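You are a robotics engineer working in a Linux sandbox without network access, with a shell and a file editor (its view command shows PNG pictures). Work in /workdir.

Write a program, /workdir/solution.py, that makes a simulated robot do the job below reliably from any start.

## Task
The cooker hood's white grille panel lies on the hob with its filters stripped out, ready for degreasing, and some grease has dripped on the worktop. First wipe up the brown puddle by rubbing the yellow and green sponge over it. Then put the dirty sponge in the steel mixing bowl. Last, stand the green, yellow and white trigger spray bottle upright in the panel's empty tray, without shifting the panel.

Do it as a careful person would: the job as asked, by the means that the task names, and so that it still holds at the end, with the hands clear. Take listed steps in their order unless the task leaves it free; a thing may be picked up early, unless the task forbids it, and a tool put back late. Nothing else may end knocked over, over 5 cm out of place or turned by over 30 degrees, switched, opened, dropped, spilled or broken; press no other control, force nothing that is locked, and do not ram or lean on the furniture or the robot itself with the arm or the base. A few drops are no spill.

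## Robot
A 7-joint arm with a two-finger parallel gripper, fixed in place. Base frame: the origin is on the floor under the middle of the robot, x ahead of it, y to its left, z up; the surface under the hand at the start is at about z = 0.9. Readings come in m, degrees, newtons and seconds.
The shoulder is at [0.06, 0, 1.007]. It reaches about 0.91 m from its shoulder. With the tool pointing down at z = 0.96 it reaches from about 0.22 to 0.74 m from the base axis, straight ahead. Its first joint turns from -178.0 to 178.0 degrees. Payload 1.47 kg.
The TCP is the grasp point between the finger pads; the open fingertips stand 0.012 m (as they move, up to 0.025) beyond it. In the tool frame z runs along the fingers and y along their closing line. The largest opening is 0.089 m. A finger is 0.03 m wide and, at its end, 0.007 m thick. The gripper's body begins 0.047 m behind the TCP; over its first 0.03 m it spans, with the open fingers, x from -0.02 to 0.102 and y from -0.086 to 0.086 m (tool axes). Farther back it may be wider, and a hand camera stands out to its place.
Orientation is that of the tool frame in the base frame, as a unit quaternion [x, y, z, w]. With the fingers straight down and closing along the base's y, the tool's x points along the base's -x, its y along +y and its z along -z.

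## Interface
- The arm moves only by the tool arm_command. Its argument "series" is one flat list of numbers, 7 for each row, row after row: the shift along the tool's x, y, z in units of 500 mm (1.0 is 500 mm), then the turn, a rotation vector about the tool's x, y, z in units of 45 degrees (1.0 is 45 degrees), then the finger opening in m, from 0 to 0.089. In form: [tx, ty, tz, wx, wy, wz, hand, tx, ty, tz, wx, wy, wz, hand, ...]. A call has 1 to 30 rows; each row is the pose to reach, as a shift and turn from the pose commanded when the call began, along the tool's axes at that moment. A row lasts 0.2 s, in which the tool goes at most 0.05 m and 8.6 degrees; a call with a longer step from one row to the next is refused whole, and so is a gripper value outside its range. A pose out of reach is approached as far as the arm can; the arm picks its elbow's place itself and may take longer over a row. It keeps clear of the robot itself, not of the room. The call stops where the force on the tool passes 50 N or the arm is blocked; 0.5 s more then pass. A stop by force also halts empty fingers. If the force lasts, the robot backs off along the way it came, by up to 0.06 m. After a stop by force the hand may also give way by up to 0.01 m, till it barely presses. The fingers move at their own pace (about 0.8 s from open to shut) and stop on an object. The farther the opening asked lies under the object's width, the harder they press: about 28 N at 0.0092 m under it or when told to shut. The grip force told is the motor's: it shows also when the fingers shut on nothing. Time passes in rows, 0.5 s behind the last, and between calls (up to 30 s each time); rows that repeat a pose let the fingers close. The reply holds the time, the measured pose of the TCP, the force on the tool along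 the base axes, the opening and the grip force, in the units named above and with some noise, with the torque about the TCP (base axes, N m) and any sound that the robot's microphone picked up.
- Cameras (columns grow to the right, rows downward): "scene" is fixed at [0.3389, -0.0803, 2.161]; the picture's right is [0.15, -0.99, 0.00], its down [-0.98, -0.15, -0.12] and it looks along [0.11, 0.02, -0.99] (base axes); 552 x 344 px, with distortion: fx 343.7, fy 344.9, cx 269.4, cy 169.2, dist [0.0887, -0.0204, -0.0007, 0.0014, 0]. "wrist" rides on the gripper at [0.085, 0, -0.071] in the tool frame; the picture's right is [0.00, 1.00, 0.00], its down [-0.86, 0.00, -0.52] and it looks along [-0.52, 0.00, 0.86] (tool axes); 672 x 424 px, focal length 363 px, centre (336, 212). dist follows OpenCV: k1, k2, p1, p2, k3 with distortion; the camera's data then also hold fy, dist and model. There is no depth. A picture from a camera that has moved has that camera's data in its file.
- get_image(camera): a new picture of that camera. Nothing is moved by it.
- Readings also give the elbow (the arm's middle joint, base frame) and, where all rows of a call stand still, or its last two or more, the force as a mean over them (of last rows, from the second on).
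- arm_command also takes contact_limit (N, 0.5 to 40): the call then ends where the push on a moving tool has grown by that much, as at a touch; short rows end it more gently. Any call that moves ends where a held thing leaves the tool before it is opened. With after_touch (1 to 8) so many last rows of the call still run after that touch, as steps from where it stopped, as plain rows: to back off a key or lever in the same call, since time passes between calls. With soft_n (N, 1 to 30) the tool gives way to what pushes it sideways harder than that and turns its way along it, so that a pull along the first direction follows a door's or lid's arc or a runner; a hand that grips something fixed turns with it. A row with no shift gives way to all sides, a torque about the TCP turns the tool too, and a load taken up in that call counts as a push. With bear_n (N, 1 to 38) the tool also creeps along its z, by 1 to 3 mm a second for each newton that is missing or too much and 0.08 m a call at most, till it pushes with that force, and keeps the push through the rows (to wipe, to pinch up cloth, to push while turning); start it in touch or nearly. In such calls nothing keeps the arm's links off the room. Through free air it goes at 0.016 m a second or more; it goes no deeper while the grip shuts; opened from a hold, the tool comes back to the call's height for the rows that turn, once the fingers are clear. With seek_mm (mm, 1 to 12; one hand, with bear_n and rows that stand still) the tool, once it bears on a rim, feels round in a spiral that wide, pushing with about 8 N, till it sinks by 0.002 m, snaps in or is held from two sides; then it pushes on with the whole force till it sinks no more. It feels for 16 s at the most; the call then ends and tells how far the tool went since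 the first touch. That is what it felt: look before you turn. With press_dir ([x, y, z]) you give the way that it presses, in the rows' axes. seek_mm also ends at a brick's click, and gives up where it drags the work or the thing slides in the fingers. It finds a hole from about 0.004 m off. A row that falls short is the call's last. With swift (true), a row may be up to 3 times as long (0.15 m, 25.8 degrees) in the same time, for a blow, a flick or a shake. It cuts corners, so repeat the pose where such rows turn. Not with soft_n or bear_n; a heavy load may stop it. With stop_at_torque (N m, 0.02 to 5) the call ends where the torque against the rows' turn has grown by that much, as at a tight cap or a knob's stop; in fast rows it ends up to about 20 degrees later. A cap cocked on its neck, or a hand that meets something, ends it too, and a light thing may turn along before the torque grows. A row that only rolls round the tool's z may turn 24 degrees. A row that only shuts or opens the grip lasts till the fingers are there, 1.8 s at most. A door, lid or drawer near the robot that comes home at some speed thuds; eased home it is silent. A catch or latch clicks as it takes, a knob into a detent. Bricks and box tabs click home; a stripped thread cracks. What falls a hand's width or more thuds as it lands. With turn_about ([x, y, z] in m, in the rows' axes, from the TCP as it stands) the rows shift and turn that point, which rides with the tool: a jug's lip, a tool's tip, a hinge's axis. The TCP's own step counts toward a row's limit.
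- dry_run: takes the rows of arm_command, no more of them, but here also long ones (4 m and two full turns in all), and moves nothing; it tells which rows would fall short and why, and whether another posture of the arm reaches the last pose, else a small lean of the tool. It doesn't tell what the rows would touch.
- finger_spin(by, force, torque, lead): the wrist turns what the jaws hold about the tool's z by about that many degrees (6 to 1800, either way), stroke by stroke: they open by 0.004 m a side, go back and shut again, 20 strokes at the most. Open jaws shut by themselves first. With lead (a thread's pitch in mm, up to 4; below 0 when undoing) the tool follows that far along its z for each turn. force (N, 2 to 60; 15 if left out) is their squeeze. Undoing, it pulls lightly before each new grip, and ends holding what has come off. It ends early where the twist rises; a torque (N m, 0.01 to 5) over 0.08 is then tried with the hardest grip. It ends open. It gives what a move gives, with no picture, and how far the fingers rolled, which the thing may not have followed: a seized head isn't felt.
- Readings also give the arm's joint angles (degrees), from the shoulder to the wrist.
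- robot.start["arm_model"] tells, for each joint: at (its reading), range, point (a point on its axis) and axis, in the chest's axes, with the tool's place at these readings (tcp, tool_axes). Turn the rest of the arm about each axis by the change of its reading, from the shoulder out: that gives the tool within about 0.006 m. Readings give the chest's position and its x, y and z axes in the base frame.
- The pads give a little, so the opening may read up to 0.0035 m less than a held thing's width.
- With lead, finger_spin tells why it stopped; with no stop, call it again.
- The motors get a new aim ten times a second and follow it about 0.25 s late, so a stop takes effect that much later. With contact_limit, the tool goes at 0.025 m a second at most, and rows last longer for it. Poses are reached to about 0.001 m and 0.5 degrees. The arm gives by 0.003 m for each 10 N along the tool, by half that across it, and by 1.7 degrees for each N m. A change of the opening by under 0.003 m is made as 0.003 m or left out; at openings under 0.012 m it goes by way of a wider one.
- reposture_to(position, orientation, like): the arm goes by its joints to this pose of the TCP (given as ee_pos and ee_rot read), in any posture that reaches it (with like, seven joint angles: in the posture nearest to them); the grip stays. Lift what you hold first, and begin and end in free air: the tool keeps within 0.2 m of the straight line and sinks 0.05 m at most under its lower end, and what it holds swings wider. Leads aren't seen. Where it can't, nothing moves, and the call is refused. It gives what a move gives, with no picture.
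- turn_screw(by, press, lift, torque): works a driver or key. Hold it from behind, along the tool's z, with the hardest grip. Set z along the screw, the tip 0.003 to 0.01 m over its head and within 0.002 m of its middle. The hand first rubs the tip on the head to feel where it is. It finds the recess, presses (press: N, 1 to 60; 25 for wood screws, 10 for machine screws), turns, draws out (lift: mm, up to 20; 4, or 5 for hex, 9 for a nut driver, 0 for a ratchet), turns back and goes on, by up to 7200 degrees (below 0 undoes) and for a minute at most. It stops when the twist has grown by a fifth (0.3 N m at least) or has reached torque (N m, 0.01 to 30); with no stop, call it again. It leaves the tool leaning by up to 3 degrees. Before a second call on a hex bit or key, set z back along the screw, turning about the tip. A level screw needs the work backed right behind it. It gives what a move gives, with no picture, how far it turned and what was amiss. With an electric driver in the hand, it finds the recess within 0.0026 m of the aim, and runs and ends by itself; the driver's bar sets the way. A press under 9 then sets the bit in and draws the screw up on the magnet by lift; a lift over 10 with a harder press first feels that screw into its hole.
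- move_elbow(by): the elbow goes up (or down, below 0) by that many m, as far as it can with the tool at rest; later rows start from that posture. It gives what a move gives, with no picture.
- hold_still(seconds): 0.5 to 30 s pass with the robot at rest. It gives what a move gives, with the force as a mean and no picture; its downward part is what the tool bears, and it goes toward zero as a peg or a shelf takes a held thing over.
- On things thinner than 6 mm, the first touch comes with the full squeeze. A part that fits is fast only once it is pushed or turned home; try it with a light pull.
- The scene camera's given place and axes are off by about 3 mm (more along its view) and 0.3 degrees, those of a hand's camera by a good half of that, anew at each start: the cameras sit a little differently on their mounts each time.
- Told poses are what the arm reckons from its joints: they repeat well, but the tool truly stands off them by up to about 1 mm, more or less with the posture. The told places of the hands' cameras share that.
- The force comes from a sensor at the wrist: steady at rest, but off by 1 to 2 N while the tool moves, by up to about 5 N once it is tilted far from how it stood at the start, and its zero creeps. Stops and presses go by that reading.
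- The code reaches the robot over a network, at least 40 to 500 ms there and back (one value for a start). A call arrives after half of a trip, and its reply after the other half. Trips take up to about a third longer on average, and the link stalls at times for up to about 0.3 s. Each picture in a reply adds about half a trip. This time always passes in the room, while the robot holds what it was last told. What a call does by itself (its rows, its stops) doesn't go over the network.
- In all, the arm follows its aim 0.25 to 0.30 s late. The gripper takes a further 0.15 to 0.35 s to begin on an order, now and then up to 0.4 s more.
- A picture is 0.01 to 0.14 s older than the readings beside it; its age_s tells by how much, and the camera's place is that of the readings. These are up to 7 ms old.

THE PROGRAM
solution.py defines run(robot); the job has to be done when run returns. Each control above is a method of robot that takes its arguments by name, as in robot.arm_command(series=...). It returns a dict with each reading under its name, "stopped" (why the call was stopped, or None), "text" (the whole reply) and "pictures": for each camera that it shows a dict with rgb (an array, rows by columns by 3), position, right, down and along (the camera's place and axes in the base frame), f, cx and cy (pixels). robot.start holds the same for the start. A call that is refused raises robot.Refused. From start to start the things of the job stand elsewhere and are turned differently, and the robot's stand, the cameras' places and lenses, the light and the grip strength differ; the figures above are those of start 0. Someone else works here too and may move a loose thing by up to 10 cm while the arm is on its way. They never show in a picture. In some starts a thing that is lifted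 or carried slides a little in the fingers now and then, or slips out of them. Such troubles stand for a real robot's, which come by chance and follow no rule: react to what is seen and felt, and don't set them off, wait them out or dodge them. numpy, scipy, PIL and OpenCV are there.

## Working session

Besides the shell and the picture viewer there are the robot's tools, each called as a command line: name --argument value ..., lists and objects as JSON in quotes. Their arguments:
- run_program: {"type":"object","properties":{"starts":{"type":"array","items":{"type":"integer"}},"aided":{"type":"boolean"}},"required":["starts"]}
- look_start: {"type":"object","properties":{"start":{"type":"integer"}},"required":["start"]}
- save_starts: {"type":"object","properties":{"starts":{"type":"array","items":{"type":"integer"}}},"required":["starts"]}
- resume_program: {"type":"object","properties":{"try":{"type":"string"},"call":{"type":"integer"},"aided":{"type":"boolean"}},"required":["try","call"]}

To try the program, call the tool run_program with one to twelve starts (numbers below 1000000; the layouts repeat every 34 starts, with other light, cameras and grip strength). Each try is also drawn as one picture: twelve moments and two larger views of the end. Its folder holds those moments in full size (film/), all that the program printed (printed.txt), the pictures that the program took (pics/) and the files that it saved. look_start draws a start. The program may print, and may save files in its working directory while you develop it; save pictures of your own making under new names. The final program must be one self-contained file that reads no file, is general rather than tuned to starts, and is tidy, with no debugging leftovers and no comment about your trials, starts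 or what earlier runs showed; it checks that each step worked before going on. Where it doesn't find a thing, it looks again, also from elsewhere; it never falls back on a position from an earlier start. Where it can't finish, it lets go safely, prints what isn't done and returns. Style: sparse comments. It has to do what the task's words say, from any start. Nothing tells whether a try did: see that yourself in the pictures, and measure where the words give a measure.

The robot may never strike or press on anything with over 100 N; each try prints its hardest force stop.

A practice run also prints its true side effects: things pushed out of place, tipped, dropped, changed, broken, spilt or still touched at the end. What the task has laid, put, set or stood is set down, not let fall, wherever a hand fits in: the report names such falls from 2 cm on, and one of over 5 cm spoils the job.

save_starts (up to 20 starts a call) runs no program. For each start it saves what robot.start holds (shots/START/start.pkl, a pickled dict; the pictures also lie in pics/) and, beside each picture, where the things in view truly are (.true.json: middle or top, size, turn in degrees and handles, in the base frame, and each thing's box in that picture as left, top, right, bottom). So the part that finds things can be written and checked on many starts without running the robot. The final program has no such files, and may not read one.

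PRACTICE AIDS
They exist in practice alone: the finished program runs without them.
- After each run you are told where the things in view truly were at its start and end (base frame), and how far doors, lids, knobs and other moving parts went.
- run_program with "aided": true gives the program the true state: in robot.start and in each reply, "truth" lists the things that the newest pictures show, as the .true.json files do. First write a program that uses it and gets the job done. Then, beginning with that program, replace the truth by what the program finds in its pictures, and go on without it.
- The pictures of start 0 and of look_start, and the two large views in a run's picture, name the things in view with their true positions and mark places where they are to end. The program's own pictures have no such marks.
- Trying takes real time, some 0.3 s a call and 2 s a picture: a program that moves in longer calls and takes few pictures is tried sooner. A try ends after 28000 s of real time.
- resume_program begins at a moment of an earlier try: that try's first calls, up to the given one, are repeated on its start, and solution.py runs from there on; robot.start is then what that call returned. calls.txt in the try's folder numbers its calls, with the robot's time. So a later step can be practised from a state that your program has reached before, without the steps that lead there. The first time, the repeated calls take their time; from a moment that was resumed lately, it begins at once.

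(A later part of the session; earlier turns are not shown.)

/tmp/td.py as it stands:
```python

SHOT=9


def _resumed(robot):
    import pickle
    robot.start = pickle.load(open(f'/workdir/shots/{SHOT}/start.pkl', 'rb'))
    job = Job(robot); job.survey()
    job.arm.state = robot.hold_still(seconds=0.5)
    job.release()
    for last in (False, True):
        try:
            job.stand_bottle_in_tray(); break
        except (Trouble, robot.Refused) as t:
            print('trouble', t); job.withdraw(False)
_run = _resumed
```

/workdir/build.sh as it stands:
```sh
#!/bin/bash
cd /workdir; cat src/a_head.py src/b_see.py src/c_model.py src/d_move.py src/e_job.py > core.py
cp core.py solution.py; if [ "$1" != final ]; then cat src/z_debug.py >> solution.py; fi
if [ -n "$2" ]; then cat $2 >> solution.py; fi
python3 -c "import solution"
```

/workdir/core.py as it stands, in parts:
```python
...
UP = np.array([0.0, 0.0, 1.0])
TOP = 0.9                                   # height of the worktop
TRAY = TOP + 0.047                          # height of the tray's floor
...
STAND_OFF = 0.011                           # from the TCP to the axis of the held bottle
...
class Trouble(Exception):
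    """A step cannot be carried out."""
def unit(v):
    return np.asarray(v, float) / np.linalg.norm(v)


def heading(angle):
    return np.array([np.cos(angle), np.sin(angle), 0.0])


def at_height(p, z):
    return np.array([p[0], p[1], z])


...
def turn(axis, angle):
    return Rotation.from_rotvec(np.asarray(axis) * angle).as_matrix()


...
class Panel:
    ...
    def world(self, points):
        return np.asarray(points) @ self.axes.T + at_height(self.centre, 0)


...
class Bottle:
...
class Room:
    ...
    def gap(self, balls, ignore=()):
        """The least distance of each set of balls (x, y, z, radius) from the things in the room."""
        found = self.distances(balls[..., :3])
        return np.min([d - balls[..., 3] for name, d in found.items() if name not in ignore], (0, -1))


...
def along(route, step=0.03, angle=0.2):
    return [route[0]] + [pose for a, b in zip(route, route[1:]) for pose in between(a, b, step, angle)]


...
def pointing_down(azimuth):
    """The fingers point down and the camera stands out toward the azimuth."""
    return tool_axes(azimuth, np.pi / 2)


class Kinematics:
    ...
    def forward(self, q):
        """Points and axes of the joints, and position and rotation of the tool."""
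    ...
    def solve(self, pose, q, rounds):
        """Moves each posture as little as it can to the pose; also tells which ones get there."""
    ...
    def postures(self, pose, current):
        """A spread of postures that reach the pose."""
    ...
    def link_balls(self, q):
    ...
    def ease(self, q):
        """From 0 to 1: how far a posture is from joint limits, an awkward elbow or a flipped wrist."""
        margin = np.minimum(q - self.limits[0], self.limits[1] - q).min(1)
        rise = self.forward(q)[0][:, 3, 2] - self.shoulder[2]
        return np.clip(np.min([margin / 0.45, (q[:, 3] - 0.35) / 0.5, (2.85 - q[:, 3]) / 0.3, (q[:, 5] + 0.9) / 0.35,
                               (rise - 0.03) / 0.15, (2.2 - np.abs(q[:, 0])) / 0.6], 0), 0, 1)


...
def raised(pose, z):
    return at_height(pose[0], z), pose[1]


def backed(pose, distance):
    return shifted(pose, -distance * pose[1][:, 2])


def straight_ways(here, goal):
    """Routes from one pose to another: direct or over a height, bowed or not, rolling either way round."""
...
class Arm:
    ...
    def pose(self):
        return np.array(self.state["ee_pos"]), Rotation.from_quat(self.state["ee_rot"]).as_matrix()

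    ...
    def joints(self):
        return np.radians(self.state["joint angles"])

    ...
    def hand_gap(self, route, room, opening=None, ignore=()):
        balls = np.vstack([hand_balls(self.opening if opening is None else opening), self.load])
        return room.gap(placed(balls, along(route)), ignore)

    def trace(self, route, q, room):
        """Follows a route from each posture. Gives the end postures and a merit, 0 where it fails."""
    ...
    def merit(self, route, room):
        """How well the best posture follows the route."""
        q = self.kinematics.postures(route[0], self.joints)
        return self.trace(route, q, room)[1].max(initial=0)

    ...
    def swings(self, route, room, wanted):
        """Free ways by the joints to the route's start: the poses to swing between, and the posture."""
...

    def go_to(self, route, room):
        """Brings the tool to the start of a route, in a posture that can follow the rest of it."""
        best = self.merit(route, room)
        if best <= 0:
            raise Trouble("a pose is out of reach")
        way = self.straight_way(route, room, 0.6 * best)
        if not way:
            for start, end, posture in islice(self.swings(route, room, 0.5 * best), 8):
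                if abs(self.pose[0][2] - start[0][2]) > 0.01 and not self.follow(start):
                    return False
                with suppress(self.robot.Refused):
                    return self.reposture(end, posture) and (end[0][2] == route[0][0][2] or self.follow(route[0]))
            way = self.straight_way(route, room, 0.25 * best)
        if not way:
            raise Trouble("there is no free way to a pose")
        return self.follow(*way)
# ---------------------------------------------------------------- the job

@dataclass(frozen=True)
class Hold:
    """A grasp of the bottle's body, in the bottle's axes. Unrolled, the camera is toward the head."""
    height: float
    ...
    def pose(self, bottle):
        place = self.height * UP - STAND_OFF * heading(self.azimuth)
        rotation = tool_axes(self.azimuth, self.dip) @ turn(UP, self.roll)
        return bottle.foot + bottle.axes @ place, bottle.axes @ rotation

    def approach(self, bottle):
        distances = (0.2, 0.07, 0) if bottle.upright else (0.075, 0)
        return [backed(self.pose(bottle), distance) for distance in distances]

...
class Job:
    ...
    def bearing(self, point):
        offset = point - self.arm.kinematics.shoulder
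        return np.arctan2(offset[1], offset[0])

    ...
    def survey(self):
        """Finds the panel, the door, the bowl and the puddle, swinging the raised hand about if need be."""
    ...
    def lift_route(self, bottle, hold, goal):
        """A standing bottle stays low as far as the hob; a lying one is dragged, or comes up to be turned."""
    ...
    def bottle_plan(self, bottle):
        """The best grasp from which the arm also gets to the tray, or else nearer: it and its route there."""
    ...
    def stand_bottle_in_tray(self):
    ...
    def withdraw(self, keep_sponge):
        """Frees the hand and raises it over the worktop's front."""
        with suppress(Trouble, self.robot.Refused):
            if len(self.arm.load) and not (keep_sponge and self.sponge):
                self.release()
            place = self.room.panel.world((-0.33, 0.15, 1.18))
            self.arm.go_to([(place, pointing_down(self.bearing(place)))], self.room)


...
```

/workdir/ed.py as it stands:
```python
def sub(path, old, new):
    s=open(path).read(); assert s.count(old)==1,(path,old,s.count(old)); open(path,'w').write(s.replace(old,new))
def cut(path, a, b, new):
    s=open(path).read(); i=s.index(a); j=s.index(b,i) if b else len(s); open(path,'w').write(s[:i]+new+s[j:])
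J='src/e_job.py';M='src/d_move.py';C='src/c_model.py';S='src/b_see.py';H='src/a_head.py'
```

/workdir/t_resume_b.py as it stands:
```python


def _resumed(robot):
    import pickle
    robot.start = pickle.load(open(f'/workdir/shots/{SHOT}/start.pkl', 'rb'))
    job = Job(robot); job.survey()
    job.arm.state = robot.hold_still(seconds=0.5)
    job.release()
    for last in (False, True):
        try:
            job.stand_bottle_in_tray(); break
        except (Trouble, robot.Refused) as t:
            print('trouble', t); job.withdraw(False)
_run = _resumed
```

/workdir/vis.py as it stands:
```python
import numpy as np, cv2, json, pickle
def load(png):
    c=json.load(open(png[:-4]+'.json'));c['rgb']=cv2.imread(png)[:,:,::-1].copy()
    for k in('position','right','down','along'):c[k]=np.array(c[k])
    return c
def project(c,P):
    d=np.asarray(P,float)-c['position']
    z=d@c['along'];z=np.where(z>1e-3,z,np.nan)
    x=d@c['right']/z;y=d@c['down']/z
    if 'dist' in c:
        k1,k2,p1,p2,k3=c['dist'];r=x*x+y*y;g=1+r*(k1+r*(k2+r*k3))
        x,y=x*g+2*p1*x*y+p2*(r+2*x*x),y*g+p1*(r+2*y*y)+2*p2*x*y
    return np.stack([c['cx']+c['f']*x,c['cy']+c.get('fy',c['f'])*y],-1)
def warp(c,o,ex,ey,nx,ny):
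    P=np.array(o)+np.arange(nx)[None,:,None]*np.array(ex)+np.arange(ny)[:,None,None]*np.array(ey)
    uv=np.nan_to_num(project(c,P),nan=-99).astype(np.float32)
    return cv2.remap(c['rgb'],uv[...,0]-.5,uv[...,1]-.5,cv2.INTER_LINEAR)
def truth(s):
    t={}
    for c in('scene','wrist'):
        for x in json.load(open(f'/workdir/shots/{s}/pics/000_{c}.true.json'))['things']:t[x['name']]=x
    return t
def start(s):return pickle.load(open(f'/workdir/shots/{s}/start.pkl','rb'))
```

```bash
cd /workdir; sed -i '/^    job.release()$/d' t_resume_b.py; (echo; echo "SHOT=9"; cat t_resume_b.py) > /tmp/td.py; ./build.sh dbg /tmp/td.py
```

```text
(no output)
```

resume_program --try "026_start9" --call 91

```text
start 9: the program ran to its end; ended at 169 s after 25 calls; force stops 0; side effects: sponge was dropped, not set down; sponge was let fall 15 cm into its place; picture: runs/029_start9/film.png
truly, at the start (base frame, m): sponge middle [0.39, 0.278, 0.916]; steel mixing bowl middle [0.432, -0.27, 0.962], turned -172.0 degrees; degreaser spray bottle middle [0.804, -0.407, 1.019], turned 99.0 degrees; grille panel tray top [0.81, 0.0, 0.947], turned -90.0 degrees
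truly, at the end (base frame, m): sponge middle [0.345, -0.005, 0.916]; steel mixing bowl middle [0.432, -0.27, 0.962], turned -172.0 degrees; degreaser spray bottle middle [0.814, -0.013, 1.067], turned 129.0 degrees; grille panel tray top [0.81, 0.0, 0.947], turned -90.0 degrees; spray trigger middle [0.829, -0.032, 1.153], turned to -0.0 degrees (shut 0.0, open 20.0); small burner cap middle [0.735, -0.078, 0.924], turned -90.0 degrees; large burner cap middle [0.735, 0.135, 0.924], turned -90.0 degrees; hood grille panel middle [0.832, 0.0, 0.998], turned -90.0 degrees; right pan support middle [0.848, -0.083, 0.925], turned -90.0 degrees; left pan support middle [0.85, 0.134, 0.925], turned -90.0 degrees; front left knob middle [0.665, -0.262, 0.92], turned to 0.0 degrees (shut 0.0, open 170.0); front right knob middle [0.743, -0.262, 0.92], turned to 0.0 degrees (shut 0.0, open 170.0); medium burner cap middle [0.96, -0.078, 0.924], turned -90.0 degrees; back left knob middle [0.821, -0.262, 0.92], turned to 0.0 degrees (shut 0.0, open 170.0); medium burner cap middle [0.96, 0.135, 0.924], turned -90.0 degrees; back right knob middle [0.899, -0.262, 0.92], turned to 0.0 degrees (shut 0.0, open 170.0)
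truly, parts that move: back left knob turns from 0 (shut) to 170 (open) degrees: 0 at the start, 0 to 0 on the way, 0 at the end; back right knob turns from 0 (shut) to 170 (open) degrees: 0 at the start, 0 to 0 on the way, 0 at the end; kitchen door turns from 0 (shut) to 90 (open) degrees: 90 at the start, 90 to 90 on the way, 90 at the end; spray trigger turns from 0 (shut) to 20 (open) degrees: -0 at the start, -0 to -0 on the way, -0 at the end; left slide bolt slides from 0 (shut) to 12 (open) mm: 0 at the start, 0 to 0 on the way, 0 at the end; front left knob turns from 0 (shut) to 170 (open) degrees: 0 at the start, 0 to 0 on the way, 0 at the end; front right knob turns from 0 (shut) to 170 (open) degrees: 0 at the start, 0 to 0 on the way, 0 at the end
```

```bash
cd /workdir; grep -v "img \|find_bowl" runs/029_start9/log.txt | cut -c1-210 | tail -42
```

```text
      find_panel -> Panel(centre=([ 0.805, -0.006,  0.947]), yaw=(-0.0017842442321764108))
      find_wall -> -0.6200000000000002
      find_bottle -> Bottle(foot=([ 0.799, -0.4  ,  0.9  ]), axis=([0., 0., 1.]), fit=(0.7475974474982294))
      find_puddle -> 584 pts
      find_puddle -> 681 pts
1 t132.1 c0.7 hold_ _resumed n0 {'seconds': 0.5} p[0.728,-0.338,1.148] F[0.4,-0.4,-0.1] M[0.04,0.03,0.01] w0.0884 g0.0 q[-20,23,-7,81,-15,28,-157]  
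      find_panel -> Panel(centre=([ 0.805, -0.004,  0.947]), yaw=(0.0013775041617150215))
      find_bottle -> Bottle(foot=([ 0.799, -0.404,  0.9  ]), axis=([0., 0., 1.]), fit=(0.7338224018372594))
5 t137.1 c3.2 arm_c go_to n3  p[0.671,-0.301,1.129] F[0.0,-0.7,-0.2] M[0.05,-0.01,0.06] w0.0884 g0.1 q[-16,10,-10,101,-24,22,-148]  
      find_bottle -> Bottle(foot=([ 0.808, -0.407,  0.9  ]), axis=([0., 0., 1.]), fit=(0.9330543159641213))
7 t139.3 c0.1 arm_c close_in n6  p[0.758,-0.367,1.045] F[0.1,-0.4,-0.2] M[0.02,-0.02,0.03] w0.0884 g0.1 q[-22,34,-7,80,-18,18,-153]  
      find_bottle -> Bottle(foot=([ 0.804, -0.403,  0.9  ]), axis=([0., 0., 1.]), fit=(0.8112471996435009))
9 t143.3 c0.1 arm_c close_in n3 {'contact_limit': 3} p[0.795,-0.397,0.999] F[0.4,-0.4,0.4] M[0.07,0.07,0.01] w0.0884 g0.1 q[-23,48,-7,64,-14,19,-156]  
10 t144.7 c0.0 arm_c grip n1  p[0.794,-0.397,0.999] F[-0.5,-0.9,0.1] M[0.04,-0.03,0.02] w0.0575 g24.2 q[-23,48,-7,64,-14,19,-156]  
12 t146.1 c0.0 arm_c move_upright n3  p[0.795,-0.396,1.025] F[-0.1,-0.6,-4.4] M[0.09,0.03,0.06] w0.0575 g24.2 q[-24,47,-6,62,-14,23,-157]  
13 t147.5 c0.0 arm_c move_upright n3  p[0.795,-0.367,1.029] F[-0.9,-1.5,2.7] M[0.03,0.01,0.02] w0.0575 g25.0 q[-22,43,-6,68,-15,20,-156]  
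15 t149.5 c0.1 arm_c move_upright n6  p[0.795,-0.368,1.105] F[0.2,-0.6,-4.5] M[0.08,0.06,0.04] w0.0575 g25.2 q[-24,42,-3,58,-14,32,-160]  
16 t155.6 c0.0 arm_c move_upright n8 {'contact_limit': 3} p[0.795,-0.23,1.109] F[0.1,-0.2,-4.1] M[0.05,0.1,0.01] w0.0575 g25.1 q[-18,28,2,79,-17,24,-160]  
18 t159.2 c0.0 arm_c move_upright n14  p[0.793,-0.004,1.109] F[0.3,-0.3,-4.4] M[0.04,0.09,0.05] w0.0575 g25.1 q[-8,20,9,91,-19,20,-161]  
19 t161.9 c0.0 arm_c set_bottle_down n8 {'contact_limit': 3} p[0.794,-0.005,1.076] F[0.4,-0.6,-1.4] M[0.05,0.11,0.03] w0.0575 g24.8 q[-7,22,7,95,-22,14,-158] stopped in row 5: the force on the tool changed by a
20 t163.3 c0.0 arm_c grip n1  p[0.794,-0.005,1.076] F[0.4,-0.5,0.3] M[0.05,0.08,0.05] w0.0624 g0.1 q[-7,22,7,95,-22,14,-158]  
21 t165.1 c0.0 arm_c set_bottle_down n3 {'contact_limit': 7} p[0.794,-0.004,1.046] F[0.0,-0.4,0.5] M[0.03,0.04,0.05] w0.0624 g0.1 q[-6,23,5,97,-24,11,-155]  
22 t166.5 c0.0 arm_c grip n1  p[0.794,-0.004,1.046] F[0.2,-0.5,0.3] M[0.05,0.05,0.06] w0.0888 g0.2 q[-6,23,5,97,-24,11,-155]  
23 t168.9 c0.0 arm_c release n9  p[0.674,0.007,1.107] F[0.5,-0.7,0.0] M[0.07,0.04,0.08] w0.0888 g0.1 q[-8,-3,8,120,-18,13,-159]  
      find_bottle -> Bottle(foot=([ 0.816, -0.006,  0.947]), axis=([0., 0., 1.]), fit=(0.8984010026915494))
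```

```bash
cd /workdir; cat > t_topple.py <<'E'


import zlib
def _toppling(robot):
    rng = np.random.default_rng(zlib.crc32(np.asarray(robot.start["pictures"]["scene"]["rgb"]).tobytes()) + SEED)
    real, count, when = Arm.follow, [0], rng.choice(WHEN)
    def follow(arm, *route, step=0.04, **o):
        names = [x.name for x in _tb.extract_stack()]
        if 'move_upright' not in names or 'follow' in names[:-1]:
            return real(arm, *route, step=step, **o)
        count[0] += 1
        if count[0] != when:
            return real(arm, *route, step=step, **o)
        poses = along([arm.pose, *route], 0.005, 0.14)
        p, r = poses[int(rng.uniform(0.2, 0.99) * len(poses))]
        real(arm, (p, r), step=0.018)
        real(arm, (p, turn(unit(np.cross(UP, r[:, 2])), 0.26) @ r), step=0.018)
        arm.state = robot.arm_command(series=[0.0] * 6 + [0.075])
        arm.state = robot.arm_command(series=[0.0] * 6 + [arm.opening])
        print('topple', when, np.round(arm.pose[0], 2), arm.state["gripper_width"], arm.state["gripper_force"])
        return False
    Arm.follow = follow
    job = Job(robot); job.survey()
    for last in (False, True):
        try:
            job.stand_bottle_in_tray(); break
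        except (Trouble, robot.Refused) as t:
            print('trouble', t); job.withdraw(False)
_run = _toppling
E
(echo; echo "SEED=0; WHEN=(2,3,3,4,6)"; cat t_topple.py) > /tmp/td.py; ./build.sh dbg /tmp/td.py; cat > tl.sh <<'E'
#!/bin/bash
grep -v "img \|find_bowl\|find_wall\|find_panel\|find_pudd" runs/$1/log.txt | sed 's/ M\[[^]]*\]//; s/arm_c //; s/Bottle//; s/ c[0-9.]* / /' | cut -c1-${2:-170}
E
chmod +x tl.sh
```

```text
(no output)
```

run_program --starts '[9,17,10,25,13,5]'

```text
start 9: the program ran to its end; ended at 49 s after 30 calls; force stops 0; side effects: sponge was laid on the spill, not wiped over it; picture: runs/030_start9/film.png
truly, at the start (base frame, m): sponge middle [0.39, 0.278, 0.916]; steel mixing bowl middle [0.432, -0.27, 0.962], turned -172.0 degrees; degreaser spray bottle middle [0.804, -0.407, 1.019], turned 99.0 degrees; grille panel tray top [0.81, 0.0, 0.947], turned -90.0 degrees
truly, at the end (base frame, m): sponge middle [0.39, 0.278, 0.916]; steel mixing bowl middle [0.432, -0.27, 0.962], turned -172.0 degrees; degreaser spray bottle middle [0.813, -0.012, 1.067], turned 138.0 degrees; grille panel tray top [0.81, 0.0, 0.947], turned -90.0 degrees; spray trigger middle [0.831, -0.028, 1.153], turned to -0.0 degrees (shut 0.0, open 20.0); small burner cap middle [0.735, -0.078, 0.924], turned -90.0 degrees; large burner cap middle [0.735, 0.135, 0.924], turned -90.0 degrees; hood grille panel middle [0.832, 0.0, 0.998], turned -90.0 degrees; right pan support middle [0.848, -0.083, 0.925], turned -90.0 degrees; left pan support middle [0.85, 0.134, 0.925], turned -90.0 degrees; front left knob middle [0.665, -0.262, 0.92], turned to 0.0 degrees (shut 0.0, open 170.0); front right knob middle [0.743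, -0.262, 0.92], turned to 0.0 degrees (shut 0.0, open 170.0); medium burner cap middle [0.96, -0.078, 0.924], turned -90.0 degrees; back left knob middle [0.821, -0.262, 0.92], turned to 0.0 degrees (shut 0.0, open 170.0); medium burner cap middle [0.96, 0.135, 0.924], turned -90.0 degrees; back right knob middle [0.899, -0.262, 0.92], turned to 0.0 degrees (shut 0.0, open 170.0)
truly, parts that move: front left knob turns from 0 (shut) to 170 (open) degrees: 0 at the start, 0 to 0 on the way, 0 at the end; front right knob turns from 0 (shut) to 170 (open) degrees: 0 at the start, 0 to 0 on the way, 0 at the end; back left knob turns from 0 (shut) to 170 (open) degrees: 0 at the start, 0 to 0 on the way, 0 at the end; back right knob turns from 0 (shut) to 170 (open) degrees: 0 at the start, 0 to 0 on the way, 0 at the end; kitchen door turns from 0 (shut) to 90 (open) degrees: 90 at the start, 90 to 90 on the way, 90 at the end; spray trigger turns from 0 (shut) to 20 (open) degrees: -0 at the start, -0 to -0 on the way, -0 at the end; left slide bolt slides from 0 (shut) to 12 (open) mm: 0 at the start, 0 to 0 on the way, -0 at the end
topple 2 [ 0.79 -0.39  1.01] 0.0575 24.6

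start 17: the program ran to its end; ended at 53 s after 32 calls; force stops 0; side effects: sponge was laid on the spill, not wiped over it; picture: runs/030_start17/film.png
truly, at the start (base frame, m): sponge middle [0.531, 0.294, 0.916]; steel mixing bowl middle [0.46, -0.23, 0.962], turned -90.0 degrees; degreaser spray bottle middle [0.637, -0.579, 1.019], turned -137.0 degrees; grille panel tray top [0.81, -0.05, 0.947], turned -90.0 degrees
truly, at the end (base frame, m): sponge middle [0.531, 0.294, 0.916]; steel mixing bowl middle [0.46, -0.23, 0.962], turned -90.0 degrees; degreaser spray bottle middle [0.812, -0.046, 1.067], turned -104.0 degrees; spray trigger middle [0.818, -0.022, 1.153], turned to -0.0 degrees (shut 0.0, open 20.0); small burner cap middle [0.735, -0.128, 0.924], turned -90.0 degrees; hood grille panel middle [0.832, -0.05, 0.998], turned -90.0 degrees; large burner cap middle [0.735, 0.085, 0.924], turned -90.0 degrees; right pan support middle [0.848, -0.133, 0.925], turned -90.0 degrees; left pan support middle [0.85, 0.084, 0.925], turned -90.0 degrees; medium burner cap middle [0.96, -0.128, 0.924], turned -90.0 degrees; medium burner cap middle [0.96, 0.085, 0.924], turned -90.0 degrees; back right knob middle [0.899, -0.312, 0.92], turned to 0.0 degrees (shut 0.0, open 170.0); left slide bolt middle [1.039, -0.294, 1.038], slid to 0.0 (shut 0.0, open 0.012); right slide bolt middle [1.039, 0.194, 1.038], slid to 0.0 (shut 0.0, open 0.012)
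truly, parts that move: spray trigger turns from 0 (shut) to 20 (open) degrees: -0 at the start, -0 to -0 on the way, -0 at the end; front right knob turns from 0 (shut) to 170 (open) degrees: 0 at the start, 0 to 0 on the way, 0 at the end; kitchen door turns from 0 (shut) to 90 (open) degrees: 90 at the start, 90 to 90 on the way, 90 at the end; oven temperature dial turns from 0 (shut) to 260 (open) degrees: 0 at the start, 0 to 0 on the way, 0 at the end; back left knob turns from 0 (shut) to 170 (open) degrees: 0 at the start, 0 to 0 on the way, 0 at the end; back right knob turns from 0 (shut) to 170 (open) degrees: 0 at the start, 0 to 0 on the way, 0 at the end; left slide bolt slides from 0 (shut) to 12 (open) mm: 0 at the start, 0 to 0 on the way, 0 at the end; right slide bolt slides from 0 (shut) to 12 (open) mm: 0 at the start, 0 to 0 on the way, 0 at the end
topple 6 [ 0.74 -0.23  1.07] 0.0568 23.3

start 10: the program ran to its end; ended at 59 s after 31 calls; force stops 0; side effects: sponge was laid on the spill, not wiped over it; picture: runs/030_start10/film.png
truly, at the start (base frame, m): sponge middle [0.499, 0.362, 0.916]; steel mixing bowl middle [0.419, -0.202, 0.962], turned 92.0 degrees; degreaser spray bottle middle [0.673, -0.545, 1.019], turned 61.0 degrees; grille panel tray top [0.81, -0.05, 0.947], turned -90.0 degrees; oven temperature dial middle [0.297, -0.248, 0.806], turned to 0.0 degrees (shut 0.0, open 260.0)
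truly, at the end (base frame, m): sponge middle [0.499, 0.362, 0.916]; steel mixing bowl middle [0.419, -0.202, 0.962], turned 92.0 degrees; degreaser spray bottle middle [0.817, -0.052, 1.067], turned 84.0 degrees; grille panel tray top [0.81, -0.05, 0.947], turned -90.0 degrees; spray trigger middle [0.815, -0.076, 1.153], turned to -0.0 degrees (shut 0.0, open 20.0); small burner cap middle [0.735, -0.128, 0.924], turned -90.0 degrees; hood grille panel middle [0.832, -0.05, 0.998], turned -90.0 degrees; large burner cap middle [0.735, 0.085, 0.924], turned -90.0 degrees; right pan support middle [0.848, -0.133, 0.925], turned -90.0 degrees; left pan support middle [0.85, 0.084, 0.925], turned -90.0 degrees; medium burner cap middle [0.96, -0.128, 0.924], turned -90.0 degrees; medium burner cap middle [0.96, 0.085, 0.924], turned -90.0 degrees; back right knob middle [0.899, -0.312, 0.92], turned to 0.0 degrees (shut 0.0, open 170.0); left slide bolt middle [1.039, -0.294, 1.038], slid to 0.0 (shut 0.0, open 0.012); right slide bolt middle [1.039, 0.194, 1.038], slid to 0.0 (shut 0.0, open 0.012)
truly, parts that move: oven temperature dial turns from 0 (shut) to 260 (open) degrees: 0 at the start, 0 to 0 on the way, 0 at the end; front left knob turns from 0 (shut) to 170 (open) degrees: 0 at the start, 0 to 0 on the way, 0 at the end; kitchen door turns from 0 (shut) to 90 (open) degrees: 90 at the start, 90 to 90 on the way, 90 at the end; front right knob turns from 0 (shut) to 170 (open) degrees: 0 at the start, 0 to 0 on the way, 0 at the end; back left knob turns from 0 (shut) to 170 (open) degrees: 0 at the start, 0 to 0 on the way, 0 at the end; spray trigger turns from 0 (shut) to 20 (open) degrees: -0 at the start, -0 to -0 on the way, -0 at the end; back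 right knob turns from 0 (shut) to 170 (open) degrees: 0 at the start, 0 to 0 on the way, 0 at the end; left slide bolt slides from 0 (shut) to 12 (open) mm: 0 at the start, 0 to 0 on the way, 0 at the end
topple 6 [ 0.76 -0.19  1.06] 0.0573 27.7

start 25: the program ran to its end; ended at 42 s after 27 calls; force stops 0; side effects: sponge was laid on the spill, not wiped over it; picture: runs/030_start25/film.png
truly, at the start (base frame, m): sponge middle [0.783, 0.079, 0.916]; steel mixing bowl middle [0.309, -0.216, 0.962], turned -43.0 degrees; degreaser spray bottle middle [0.437, -0.669, 1.019], turned 126.0 degrees; grille panel tray top [0.82, -0.254, 0.947], turned -135.0 degrees
truly, at the end (base frame, m): sponge middle [0.783, 0.079, 0.916]; steel mixing bowl middle [0.309, -0.216, 0.962], turned -43.0 degrees; degreaser spray bottle middle [0.559, -0.523, 1.019], turned 140.0 degrees; grille panel tray top [0.82, -0.254, 0.947], turned -135.0 degrees; spray trigger middle [0.578, -0.539, 1.105], turned to -0.0 degrees (shut 0.0, open 20.0); back left knob middle [0.643, -0.447, 0.92], turned to 0.0 degrees (shut 0.0, open 170.0); back right knob middle [0.698, -0.503, 0.92], turned to 0.0 degrees (shut 0.0, open 170.0); small burner cap middle [0.712, -0.257, 0.924], turned -135.0 degrees; kitchen door middle [0.325, -0.674, 0.988], turned to 90.0 degrees (shut 0.0, open 90.0); left slide bolt middle [0.81, -0.589, 1.038], slid to 0.0 (shut 0.0, open 0.012); right pan support middle [0.789, -0.34, 0.925], turned -135.0 degrees; mint jar cap middle [0.769, -0.732, 1.148], turned 169.0 degrees; mint jar middle [0.769, -0.732, 1.105], turned 169.0 degrees; hood grille panel middle [0.836, -0.27, 0.998], turned -135.0 degrees; basil jar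 cap middle [0.74, -0.762, 1.148], turned -160.0 degrees; basil jar middle [0.74, -0.762, 1.105], turned -160.0 degrees
truly, parts that move: kitchen door turns from 0 (shut) to 90 (open) degrees: 90 at the start, 90 to 90 on the way, 90 at the end; front left knob turns from 0 (shut) to 170 (open) degrees: 0 at the start, 0 to 0 on the way, 0 at the end; front right knob turns from 0 (shut) to 170 (open) degrees: 0 at the start, 0 to 0 on the way, 0 at the end; back left knob turns from 0 (shut) to 170 (open) degrees: 0 at the start, 0 to 0 on the way, 0 at the end; back right knob turns from 0 (shut) to 170 (open) degrees: 0 at the start, 0 to 0 on the way, 0 at the end; left slide bolt slides from 0 (shut) to 12 (open) mm: 0 at the start, 0 to 0 on the way, 0 at the end; spray trigger turns from 0 (shut) to 20 (open) degrees: -0 at the start, -0 to -0 on the way, -0 at the end
topple 2 [ 0.55 -0.51  1.  ] 0.0576 24.3
trouble there is no free way to a pose
trouble there is no free way to a pose

start 13: the program ran to its end; ended at 69 s after 31 calls; force stops 0; side effects: sponge was laid on the spill, not wiped over it; picture: runs/030_start13/film.png
truly, at the start (base frame, m): sponge middle [0.47, 0.304, 0.916]; steel mixing bowl middle [0.41, -0.18, 0.962], turned -90.0 degrees; degreaser spray bottle middle [0.713, -0.527, 1.019], turned 45.0 degrees; grille panel tray top [0.76, 0.0, 0.947], turned -90.0 degrees; oven mode dial middle [0.247, 0.142, 0.806], turned to 0.0 degrees (shut 0.0, open 270.0)
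truly, at the end (base frame, m): sponge middle [0.47, 0.304, 0.916]; steel mixing bowl middle [0.41, -0.18, 0.962], turned -90.0 degrees; degreaser spray bottle middle [0.776, -0.013, 1.067], turned 86.0 degrees; grille panel tray top [0.76, 0.0, 0.947], turned -90.0 degrees; spray trigger middle [0.774, -0.037, 1.153], turned to -0.0 degrees (shut 0.0, open 20.0); small burner cap middle [0.685, -0.078, 0.924], turned -90.0 degrees; large burner cap middle [0.685, 0.135, 0.924], turned -90.0 degrees; hood grille panel middle [0.782, 0.0, 0.998], turned -90.0 degrees; right pan support middle [0.798, -0.083, 0.925], turned -90.0 degrees; left pan support middle [0.8, 0.134, 0.925], turned -90.0 degrees; medium burner cap middle [0.91, -0.078, 0.924], turned -90.0 degrees; medium burner cap middle [0.91, 0.135, 0.924], turned -90.0 degrees; back left knob middle [0.771, -0.262, 0.92], turned to 0.0 degrees (shut 0.0, open 170.0); back right knob middle [0.849, -0.262, 0.92], turned to 0.0 degrees (shut 0.0, open 170.0); right slide bolt middle [0.989, 0.244, 1.038], slid to 0.0 (shut 0.0, open 0.012); left slide bolt middle [0.989, -0.244, 1.038], slid to 0.0 (shut 0.0, open 0.012)
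truly, parts that move: oven mode dial turns from 0 (shut) to 270 (open) degrees: 0 at the start, 0 to 0 on the way, 0 at the end; kitchen door turns from 0 (shut) to 90 (open) degrees: 90 at the start, 90 to 90 on the way, 90 at the end; back right knob turns from 0 (shut) to 170 (open) degrees: 0 at the start, 0 to 0 on the way, 0 at the end; spray trigger turns from 0 (shut) to 20 (open) degrees: -0 at the start, -0 to -0 on the way, -0 at the end; left slide bolt slides from 0 (shut) to 12 (open) mm: 0 at the start, 0 to 0 on the way, 0 at the end; back left knob turns from 0 (shut) to 170 (open) degrees: 0 at the start, 0 to 0 on the way, 0 at the end; right slide bolt slides from 0 (shut) to 12 (open) mm: 0 at the start, 0 to 0 on the way, 0 at the end
topple 4 [ 0.72 -0.37  1.06] 0.0579 24.8

start 5: the program ran to its end; ended at 113 s after 63 calls; force stops 0; side effects: sponge was laid on the spill, not wiped over it; picture: runs/030_start5/film.png
truly, at the start (base frame, m): sponge middle [0.363, 0.389, 0.916]; steel mixing bowl middle [0.452, -0.278, 0.962], turned 173.0 degrees; degreaser spray bottle middle [0.599, -0.486, 1.019], turned 103.0 degrees; grille panel tray top [0.81, 0.0, 0.947], turned -90.0 degrees
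truly, at the end (base frame, m): sponge middle [0.363, 0.389, 0.916]; steel mixing bowl middle [0.452, -0.278, 0.962], turned 173.0 degrees; degreaser spray bottle middle [0.827, -0.003, 1.067], turned 152.0 degrees; grille panel tray top [0.81, 0.0, 0.947], turned -90.0 degrees; hood grille panel middle [0.832, 0.0, 0.998], turned -90.0 degrees; small burner cap middle [0.735, -0.078, 0.924], turned -90.0 degrees; left pan support middle [0.85, 0.134, 0.925], turned -90.0 degrees; right pan support middle [0.848, -0.083, 0.925], turned -90.0 degrees; medium burner cap middle [0.96, 0.135, 0.924], turned -90.0 degrees; medium burner cap middle [0.96, -0.078, 0.924], turned -90.0 degrees; front right knob middle [0.743, -0.262, 0.92], turned to 0.0 degrees (shut 0.0, open 170.0); back left knob middle [0.821, -0.262, 0.92], turned to 0.0 degrees (shut 0.0, open 170.0); back right knob middle [0.899, -0.262, 0.92], turned to 0.0 degrees (shut 0.0, open 170.0)
truly, parts that move: kitchen door turns from 0 (shut) to 90 (open) degrees: 90 at the start, 90 to 90 on the way, 90 at the end; front left knob turns from 0 (shut) to 170 (open) degrees: 0 at the start, 0 to 0 on the way, 0 at the end; front right knob turns from 0 (shut) to 170 (open) degrees: 0 at the start, 0 to 0 on the way, 0 at the end; back left knob turns from 0 (shut) to 170 (open) degrees: 0 at the start, 0 to 0 on the way, 0 at the end; oven temperature dial turns from 0 (shut) to 260 (open) degrees: 0 at the start, 0 to 0 on the way, 0 at the end; spray trigger turns from 0 (shut) to 20 (open) degrees: -0 at the start, -0 to -0 on the way, -0 at the end; back right knob turns from 0 (shut) to 170 (open) degrees: 0 at the start, 0 to 0 on the way, 0 at the end; left slide bolt slides from 0 (shut) to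 12 (open) mm: 0 at the start, 0 to 0 on the way, 0 at the end
topple 4 [ 0.67 -0.3   1.1 ] 0.0483 0.1
```

```bash
cd /workdir; ./tl.sh 030_start25 | tail -24; echo; ./tl.sh 030_start5 150| tail -52
```

```text
      find_bottle -> (foot=([ 0.432, -0.663,  0.9  ]), axis=([0., 0., 1.]), fit=(0.8217789981902287))
      find_bottle -> (foot=([ 0.432, -0.662,  0.9  ]), axis=([0., 0., 1.]), fit=(0.8191235046738194))
4 t9.6 repos reposture n0  p[0.403,-0.485,1.076] F[-0.3,-0.2,0.0] w0.089 g0.1 q[5,21,-51,96,138,-31,73]  
      find_bottle -> (foot=([ 0.433, -0.663,  0.9  ]), axis=([0., 0., 1.]), fit=(0.753275599058514))
6 t11.9 close_in n6  p[0.422,-0.594,1.007] F[0.0,-0.3,0.2] w0.089 g0.1 q[-25,39,-31,76,146,-25,64]  
      find_bottle -> (foot=([ 0.432, -0.659,  0.9  ]), axis=([0., 0., 1.]), fit=(0.9026665947506005))
8 t16.0 close_in n3 {'contact_limit': 3} p[0.43,-0.647,0.97] F[0.0,-0.1,-0.2] w0.089 g0.0 q[-38,50,-21,59,146,-27,61]  
9 t17.4 grip n1  p[0.43,-0.647,0.97] F[-0.5,-0.1,0.0] w0.0579 g24.1 q[-38,50,-21,59,146,-27,61]  
11 t19.0 move_upright n3  p[0.43,-0.647,0.995] F[-0.2,-0.5,-4.4] w0.0579 g24.1 q[-41,49,-16,54,146,-31,56]  
12 t22.2 move_upright n12  p[0.547,-0.508,0.995] F[-0.5,-0.1,-4.1] w0.0579 g24.4 q[-16,36,-26,80,140,-19,65]  
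13 t23.9 move_upright n5  p[0.547,-0.507,0.994] F[-0.3,0.0,-4.4] w0.0579 g24.0 q[-42,49,8,46,150,-48,36]  
14 t25.1 move_upright n1  p[0.547,-0.507,0.996] F[-0.9,0.8,2.3] w0.0742 g0.2 q[-42,49,8,45,150,-49,36]  
15 t26.6 move_upright n1  p[0.548,-0.507,0.996] F[0.0,1.0,1.7] w0.0576 g24.3 q[-42,49,8,44,150,-49,36]  
17 t28.1 move_upright n3  p[0.547,-0.507,1.024] F[-0.3,-0.3,-4.6] w0.0576 g24.6 q[-42,58,11,23,151,-60,29]  
18 t29.9 move_upright n5  p[0.55,-0.504,1.026] F[-0.3,-0.3,-4.4] w0.0576 g24.5 q[-19,35,-23,75,147,-23,54]  
20 t31.6 move_upright n4  p[0.55,-0.503,1.074] F[-0.7,0.2,1.4] w0.0493 g1.3 q[-26,33,-15,66,149,-31,48] stopped in row 4: the held thing left the tool; the commanded pose
21 t33.1 grip n1  p[0.55,-0.503,1.074] F[-0.1,-0.2,-0.1] w0.089 g0.1 q[-26,33,-15,66,149,-31,48]  
22 t35.4 release n8  p[0.506,-0.421,1.141] F[-0.4,-0.2,-0.3] w0.089 g0.1 q[-10,15,-22,84,141,-36,55]  
      find_bottle -> (foot=([ 0.553, -0.517,  0.9  ]), axis=([0., 0., 1.]), fit=(0.9162655200113763))
TROUBLE there is no free way to a pose run>_toppling>stand_bottle_in_tray>go_to
TROUBLE a pose is out of reach run>_toppling>withdraw>go_to
      find_bottle -> (foot=([ 0.553, -0.518,  0.9  ]), axis=([0., 0., 1.]), fit=(0.7568205057336544))
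TROUBLE there is no free way to a pose run>_toppling>stand_bottle_in_tray>go_to
TROUBLE a pose is out of reach run>_toppling>withdraw>go_to

      find_bottle -> None
      find_bottle -> None
4 t6.8 go_to n20  p[0.534,-0.33,1.215] F[0.7,1.6,-0.9] w0.0888 g0.1 q[-17,-13,-16,113,-8,29,6]  
      find_bottle -> (foot=([ 0.598, -0.479,  0.9  ]), axis=([0., 0., 1.]), fit=(0.6700973007596924))
6 t13.9 go_to n22  p[0.42,-0.442,1.126] F[1.5,1.5,-0.3] w0.0888 g0.0 q[-28,-8,-32,118,60,43,94]  
      find_bottle -> (foot=([ 0.593, -0.477,  0.9  ]), axis=([0., 0., 1.]), fit=(0.9378266930571417))
8 t16.5 close_in n6  p[0.525,-0.462,1.056] F[1.5,1.5,-0.3] w0.0888 g0.1 q[-25,12,-29,107,79,39,84]  
      find_bottle -> (foot=([ 0.6  , -0.479,  0.9  ]), axis=([0., 0., 1.]), fit=(0.8831024835271525))
10 t21.0 close_in n3 {'contact_limit': 3} p[0.589,-0.476,1.02] F[1.2,1.5,-0.4] w0.0888 g0.1 q[-25,24,-26,97,86,37,84]  
11 t22.6 grip n1  p[0.589,-0.476,1.021] F[1.2,0.5,0.4] w0.0575 g23.4 q[-25,24,-26,97,86,37,84]  
13 t24.6 move_upright n3  p[0.589,-0.476,1.044] F[1.4,1.5,-4.7] w0.0575 g23.4 q[-25,23,-27,96,81,38,88]  
14 t25.8 move_upright n2  p[0.589,-0.477,1.045] F[1.4,1.4,-4.8] w0.0575 g23.3 q[-25,23,-27,95,81,38,88]  
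16 t28.9 move_upright n5  p[0.589,-0.476,1.102] F[1.5,1.4,-4.9] w0.0544 g15.9 q[-24,20,-29,92,74,41,97]  
17 t32.7 move_upright n12  p[0.671,-0.297,1.102] F[1.8,1.0,-1.8] w0.0504 g14.6 q[-10,11,-21,102,70,28,100]  
18 t34.5 move_upright n5  p[0.671,-0.295,1.105] F[1.7,2.9,2.7] w0.0496 g15.4 q[-7,15,-27,93,44,41,125]  
19 t36.8 move_upright n1  p[0.671,-0.296,1.105] F[1.2,0.6,-0.1] w0.0752 g0.3 q[-7,15,-27,93,44,42,125]  
20 t38.4 move_upright n1  p[0.67,-0.296,1.105] F[1.2,0.8,0.0] w0.0483 g0.1 q[-7,15,-27,93,44,42,125]  
21 t40.5 grip n1  p[0.67,-0.296,1.105] F[1.1,0.7,-0.2] w0.0884 g0.1 q[-7,15,-27,93,44,42,125]  
22 t43.1 release n9  p[0.596,-0.295,1.192] F[1.2,0.6,0.0] w0.0884 g0.0 q[-6,1,-30,96,31,50,133]  
      find_bottle -> (foot=([ 0.671, -0.351,  0.9  ]), axis=([0., 0., 1.]), fit=(0.914104669570639))
25 t47.1 go_to n3  p[0.596,-0.295,1.252] F[1.2,0.7,0.0] w0.0884 g0.0 q[-7,4,-31,84,30,60,137]  
26 t52.5 repos reposture n0 {'OTHER POSTURE': [-70.0,2.0,70.0,105.0,-64.0,65.0,-87.0]} p[0.609,-0.181,1.146] F[-0.2,1.8,-2.2] w0.0884 g0.1 q[-42,1,40,
      find_bottle -> (foot=([ 0.673, -0.349,  0.9  ]), axis=([0., 0., 1.]), fit=(0.9795874965398453))
28 t55.1 close_in n6  p[0.649,-0.283,1.078] F[-0.2,1.6,-2.2] w0.0884 g0.0 q[-44,15,34,100,-75,55,-82]  
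      find_bottle -> (foot=([ 0.673, -0.349,  0.9  ]), axis=([0., 0., 1.]), fit=(0.9591131117903953))
30 t59.5 close_in n3 {'contact_limit': 3} p[0.669,-0.338,1.04] F[0.1,1.7,-2.2] w0.0884 g0.0 q[-44,24,30,94,-81,52,-82]  
31 t61.1 grip n1  p[0.669,-0.338,1.04] F[-0.9,1.6,-1.7] w0.0575 g24.7 q[-44,24,30,94,-81,52,-82]  
33 t63.1 move_upright n3  p[0.669,-0.339,1.068] F[-0.9,1.5,-0.1] w0.0575 g17.1 q[-44,23,30,92,-78,53,-86]  
34 t64.3 move_upright n2  p[0.669,-0.339,1.068] F[-2.5,1.6,3.6] w0.0575 g25.1 q[-44,23,30,92,-78,53,-86]  
36 t66.5 move_upright n6  p[0.67,-0.338,1.144] F[-0.1,1.9,-2.4] w0.0483 g0.1 q[-46,21,34,84,-71,58,-97] stopped in row 5: the held thing left the tool
37 t68.5 grip n1  p[0.67,-0.338,1.144] F[-0.2,1.8,-2.2] w0.0884 g0.1 q[-46,21,34,84,-71,58,-97]  
38 t71.0 release n8  p[0.638,-0.25,1.214] F[-0.3,1.6,-2.3] w0.0884 g0.1 q[-42,9,37,88,-62,66,-100]  
      find_bottle -> None
      find_bottle -> (foot=([ 0.681, -0.344,  0.9  ]), axis=([0., 0., 1.]), fit=(0.7214790198832004))
42 t75.4 go_to n4  p[0.678,-0.18,1.148] F[-0.6,1.4,-2.2] w0.0884 g0.0 q[-18,35,35,58,-69,99,-86]  
      find_bottle -> (foot=([ 0.675, -0.348,  0.9  ]), axis=([0., 0., 1.]), fit=(0.970014295085948))
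44 t78.1 close_in n6  p[0.675,-0.284,1.066] F[-0.8,1.5,-2.1] w0.0884 g0.1 q[-33,34,35,72,-70,83,-82]  
      find_bottle -> (foot=([ 0.675, -0.348,  0.9  ]), axis=([0., 0., 1.]), fit=(0.960609545853306))
46 t82.5 close_in n3 {'contact_limit': 3} p[0.676,-0.336,1.02] F[-0.7,1.3,-2.0] w0.0884 g0.1 q[-36,38,32,73,-72,76,-81]  
47 t84.4 grip n1  p[0.675,-0.336,1.02] F[-1.5,1.3,-1.9] w0.0575 g24.4 q[-36,38,32,73,-72,76,-81]  
49 t86.3 move_upright n3  p[0.676,-0.336,1.048] F[-0.3,1.8,0.5] w0.0571 g23.5 q[-35,37,32,70,-70,78,-84]  
50 t87.6 move_upright n2  p[0.675,-0.336,1.048] F[-0.2,2.3,3.0] w0.0571 g23.9 q[-35,37,32,70,-70,78,-84]  
52 t90.2 move_upright n6  p[0.676,-0.337,1.122] F[-0.8,1.4,-6.5] w0.0571 g23.2 q[-32,37,31,58,-68,84,-93]  
53 t96.3 move_upright n8 {'contact_limit': 3} p[0.721,-0.215,1.129] F[-0.1,1.3,-5.9] w0.0571 g23.2 q[-32,30,40,72,-68,74,-97]  
55 t98.0 move_upright n2  p[0.721,-0.216,1.129] F[-0.3,1.4,-6.3] w0.0571 g23.4 q[-32,30,40,72,-68,74,-97]  
56 t101.8 move_upright n15  p[0.806,0.009,1.128] F[0.6,1.3,-5.2] w0.0567 g23.3 q[-24,35,48,72,-71,57,-113]  
57 t104.2 set_bottle_down n8 {'contact_limit': 3} p[0.806,0.008,1.102] F[0.8,1.5,-3.1] w0.0567 g23.1 q[-26,35,49,75,-74,55,-110] stopped in row 4: the
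58 t105.6 grip n1  p[0.807,0.008,1.102] F[0.6,1.4,-1.0] w0.0628 g0.1 q[-26,35,49,75,-74,55,-110]  
59 t107.8 set_bottle_down n4 {'contact_limit': 7} p[0.806,0.008,1.066] F[0.7,1.4,-0.7] w0.0628 g0.2 q[-26,36,47,78,-76,52,-106]  
60 t109.5 grip n1  p[0.806,0.009,1.066] F[0.5,1.3,-0.8] w0.0888 g0.0 q[-26,36,47,78,-76,52,-106]  
61 t112.1 release n9  p[0.703,0.068,1.127] F[0.6,1.4,-0.9] w0.0888 g0.1 q[-34,13,54,97,-61,52,-103]  
      find_bottle -> (foot=([0.819, 0.002, 0.947]), axis=([0., 0., 1.]), fit=(0.9602730964281856))
```

```bash
cd /workdir; cat > /tmp/t4.py <<'E'
import numpy as np
from core import *
from vis import start,truth
class Stub:
    Refused=type('Refused',(Exception,),{})
    def __init__(s,n): s.start=start(n)
np.set_printoptions(precision=3,suppress=True,linewidth=200)
j=Job(Stub(25));j.survey();arm=j.arm;room=j.room
q=np.radians([[-10,15,-22,84,141,-36,55]]);_,_,p,r=arm.kinematics.forward(q)
arm.state=dict(arm.state);arm.state.update({'ee_pos':p[0],'ee_rot':Rotation.from_matrix(r[0]).as_quat(),'joint angles':np.degrees(q[0])})
b=room.bottle=Bottle(np.array([0.553,-0.517,0.9]),UP)
hold,onward=j.bottle_plan(b);print(hold,np.degrees([hold.azimuth-j.bearing(b.foot),hold.dip]))
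route=hold.approach(b)+j.lift_route(b,hold,onward[0])+onward
print(p,[x[0] for x in route])
print('merit',arm.merit(route,room),'no bottle',arm.merit(route,replace(room,bottle=None)))
print('gaps here/goal',arm.hand_gap([arm.pose],room),arm.hand_gap(route[:1],room), 'link',room.gap(arm.kinematics.link_balls(q)),'ease',arm.kinematics.ease(q))
Q=arm.kinematics.postures(route[0],arm.joints);m=arm.trace(route,Q,room)[1]
for k in np.argsort(-m)[:6]:print(np.degrees(Q[k]).round(),m[k])
for way in list(straight_ways(arm.pose,route[0]))[:8]:
    e,pas=arm.trace(way,arm.joints[None],room);print(arm.hand_gap(way,room).min(),pas,np.degrees(e).round(),arm.trace(route,e,room)[1])
print([(a[0],b_[0],np.degrees(c).round()) for a,b_,c in islice(arm.swings(route,room,0.5*m.max()),8)])
E
python3 - < /tmp/t4.py; grep -c REFUSED runs/030_start25/log.txt
```

```text
Hold(height=0.07, azimuth=np.float64(-0.6343355522593298), dip=np.float64(0.6981317007977318), roll=np.float64(3.141592653589793), opening=0.089) [10. 40.]
[[ 0.514 -0.414  1.14 ]] [array([ 0.421, -0.42 ,  1.099]), array([ 0.501, -0.479,  1.015]), array([ 0.544, -0.51 ,  0.97 ]), array([ 0.544, -0.51 ,  0.995]), array([ 0.544, -0.51 ,  0.995]), array([ 0.544, -0.51 ,  1.052]), array([ 0.732, -0.228,  1.052]), array([ 0.732, -0.228,  1.017]), array([ 0.616, -0.2  ,  1.077])]
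merit 0.4390560325737471 no bottle 0.4390560325737471
gaps here/goal [0.051] [0.042] link [0.175] ease [0.776]
[ -49.    4.  -14.   99. -144.  -36.  -47.] 0.4390560325737471
[ -40.    4.  -23.   99. -143.  -36.  -48.] 0.36770808453468207
[ -77.    4.   17.   98. -149.  -35.  -43.] 0.14660865801579684
[  10.  -26.  -59.  132.  -29.   15. -175.] 0.0
[ -7. -18. -42. 133.   2.  12. 162.] 0.0
[  10.  -26.  -59.  132.  -29.   15. -175.] 0.0
0.04191327399809054 [0.] [[-46.   4.  -3.  94. 175. -30.  -9.]] [0.]
0.04191327399809054 [0.] [[-60.   6.   1.  82. 175. -47. -32.]] [0.]
0.04191327399809054 [0.] [[-35.   8. -10.  77. 175. -41.   7.]] [0.]
0.04191327399809054 [0.] [[-23.  23. -13.  52. 156. -54.  33.]] [0.]
0.04191327399809054 [0.] [[-26.  28. -11.  39. 159. -61.  29.]] [0.]
[]
0
```

```bash
cd /workdir; cat > /tmp/e.py <<'E'
from ed import *
sub(M,'''    def go_to(self, route, room):
        """Brings the tool to the start of a route, in a posture that can follow the rest of it."""
''','''    def go_home(self, room):
        """Raises the hand over the worktop's front, from where there is room to swing."""
        way = unit(at_height(room.panel.centre - self.kinematics.shoulder, 0))
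        pose = at_height(self.kinematics.shoulder + 0.38 * way, 1.2), pointing_down(np.arctan2(way[1], way[0]))
        return self.go_to([pose], room, detour=False)

    def go_to(self, route, room, detour=True):
        """Brings the tool to the start of a route, in a posture that can follow the rest of it."""
''')
sub(M,'''        if not way:
            raise Trouble("there is no free way to a pose")
        return self.follow(*way)
''','''        if way:
            return self.follow(*way)
        if not detour:
            raise Trouble("there is no free way to a pose")
        return self.go_home(room) and self.go_to(route, room, detour=False)
''')
sub(J,'''        """Frees the hand and raises it over the worktop's front."""
''','''        """Frees the hand and takes it out of the way."""
''')
sub(J,'''            place = self.room.panel.world((-0.33, 0.15, 1.18))
            self.arm.go_to([(place, pointing_down(self.bearing(place)))], self.room)
''','''            self.arm.go_home(self.room)
''')
E
python3 - < /tmp/e.py; ./build.sh; cat > tregrasp.py <<'E'
import sys,time,numpy as np
from multiprocessing import Pool
from core import *
from vis import start,truth
class Stub:
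    Refused=type('Refused',(Exception,),{})
    def __init__(s,n): s.start=start(n)
class KArm(Arm):
    log=[]
    def put(s,q):
        _,_,p,r=s.kinematics.forward(q[None]);s.state=dict(s.state,**{'ee_pos':p[0],'ee_rot':Rotation.from_matrix(r[0]).as_quat(),'joint angles':np.degrees(q),'stopped':None})
    def follow(s,*route,**o):
        q=s.joints[None]
        for pose in along([s.pose,*route],0.04,0.14):q,ok=s.kinematics.solve(pose,q,8)
        s.put(q[0]);return bool(ok[0])
    def reposture(s,pose,like): s.put(like);s.log.append('rep');return True
    def go_home(s,room): s.log.append('home');return super().go_home(room)
def one(n):
    j=Job(Stub(n));j.survey();rng=np.random.default_rng(n+int(sys.argv[2]));room=j.room;room.wall=room.wall or -0.625;out=[]
    arm=j.arm=KArm(j.robot)
    t=truth(n);B=t['degreaser spray bottle'];b0=Bottle(at_height(np.array(B['centre'])+.0095*heading(np.radians(B['yaw'])),TOP),UP)
    for k in range(int(sys.argv[1])):
        arm.state=j.robot.start;b=b0;arm.log=[]
        try:
            for step in range(3):
                room.bottle=b;hold,on=j.bottle_plan(b);ap=hold.approach(b);lift=j.lift_route(b,hold,on[0])
                arm.log.append(f'plan{np.degrees(hold.dip):.0f}')
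                if not arm.go_to(ap+lift+on,room):arm.log.append('SHORT')
                arm.follow(*ap,*lift)
                p=arm.pose;foot=at_height(p[0]+STAND_OFF*unit(at_height(p[1][:,2],0)),TOP)+np.r_[rng.normal(0,0.004,2),0]
                if step==1:
                    arm.follow(on[0],on[1]);p=arm.pose;foot=at_height(p[0]+STAND_OFF*unit(at_height(p[1][:,2],0)),TRAY)
                z,away=p[0][2],backed(p,0.11);arm.follow(raised(backed(p,0.035),z),raised(away,max(away[0][2],z)+0.01))
                b=room.bottle=Bottle(foot,UP)
                if step==1:arm.go_home(room);break
        except Trouble as e:arm.log.append('TROUBLE '+str(e))
        out.append((n,arm.log))
    return out
with Pool(2) as p:R=sum(p.map(one,range(34),1),[])
for r in R:print(r[0],*r[1],end=' | ')
E
time python3 - 1 0 < tregrasp.py
```

```text
0 plan40 rep plan40 rep home | 1 plan40 plan32 rep home | 2 plan32 rep plan32 rep home | 3 plan32 rep plan32 rep home TROUBLE there is no free way to a pose | 4 plan40 rep plan40 rep home | 5 plan32 plan40 home | 6 plan40 rep plan40 home | 7 plan40 rep plan32 rep home TROUBLE there is no free way to a pose | 8 plan32 plan40 home | 9 plan40 plan40 home | 10 plan40 rep plan32 rep home | 11 plan40 rep plan40 home | 12 plan32 rep plan32 home | 13 plan40 plan40 rep home | 14 plan40 rep plan40 home home | 15 plan40 rep plan40 rep home | 16 plan32 rep plan32 home | 17 plan23 rep plan40 rep home | 18 plan32 rep plan32 home TROUBLE there is no free way to a pose | 19 plan40 plan40 home | 20 plan40 rep plan40 rep home | 21 plan40 rep plan40 home | 22 plan40 rep plan40 home | 23 plan32 plan40 home | 24 plan40 plan40 home | 25 plan32 rep plan40 home TROUBLE there is no free way to a pose | 26 plan40 plan40 home | 27 plan40 rep plan32 rep home | 28 plan40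 rep plan40 home | 29 plan40 plan40 home | 30 plan32 rep plan32 home | 31 plan32 rep plan32 home | 32 plan32 rep plan32 home | 33 plan40 rep plan40 rep home | 
real	1m45.928s
user	3m16.667s
sys	0m2.022s
```

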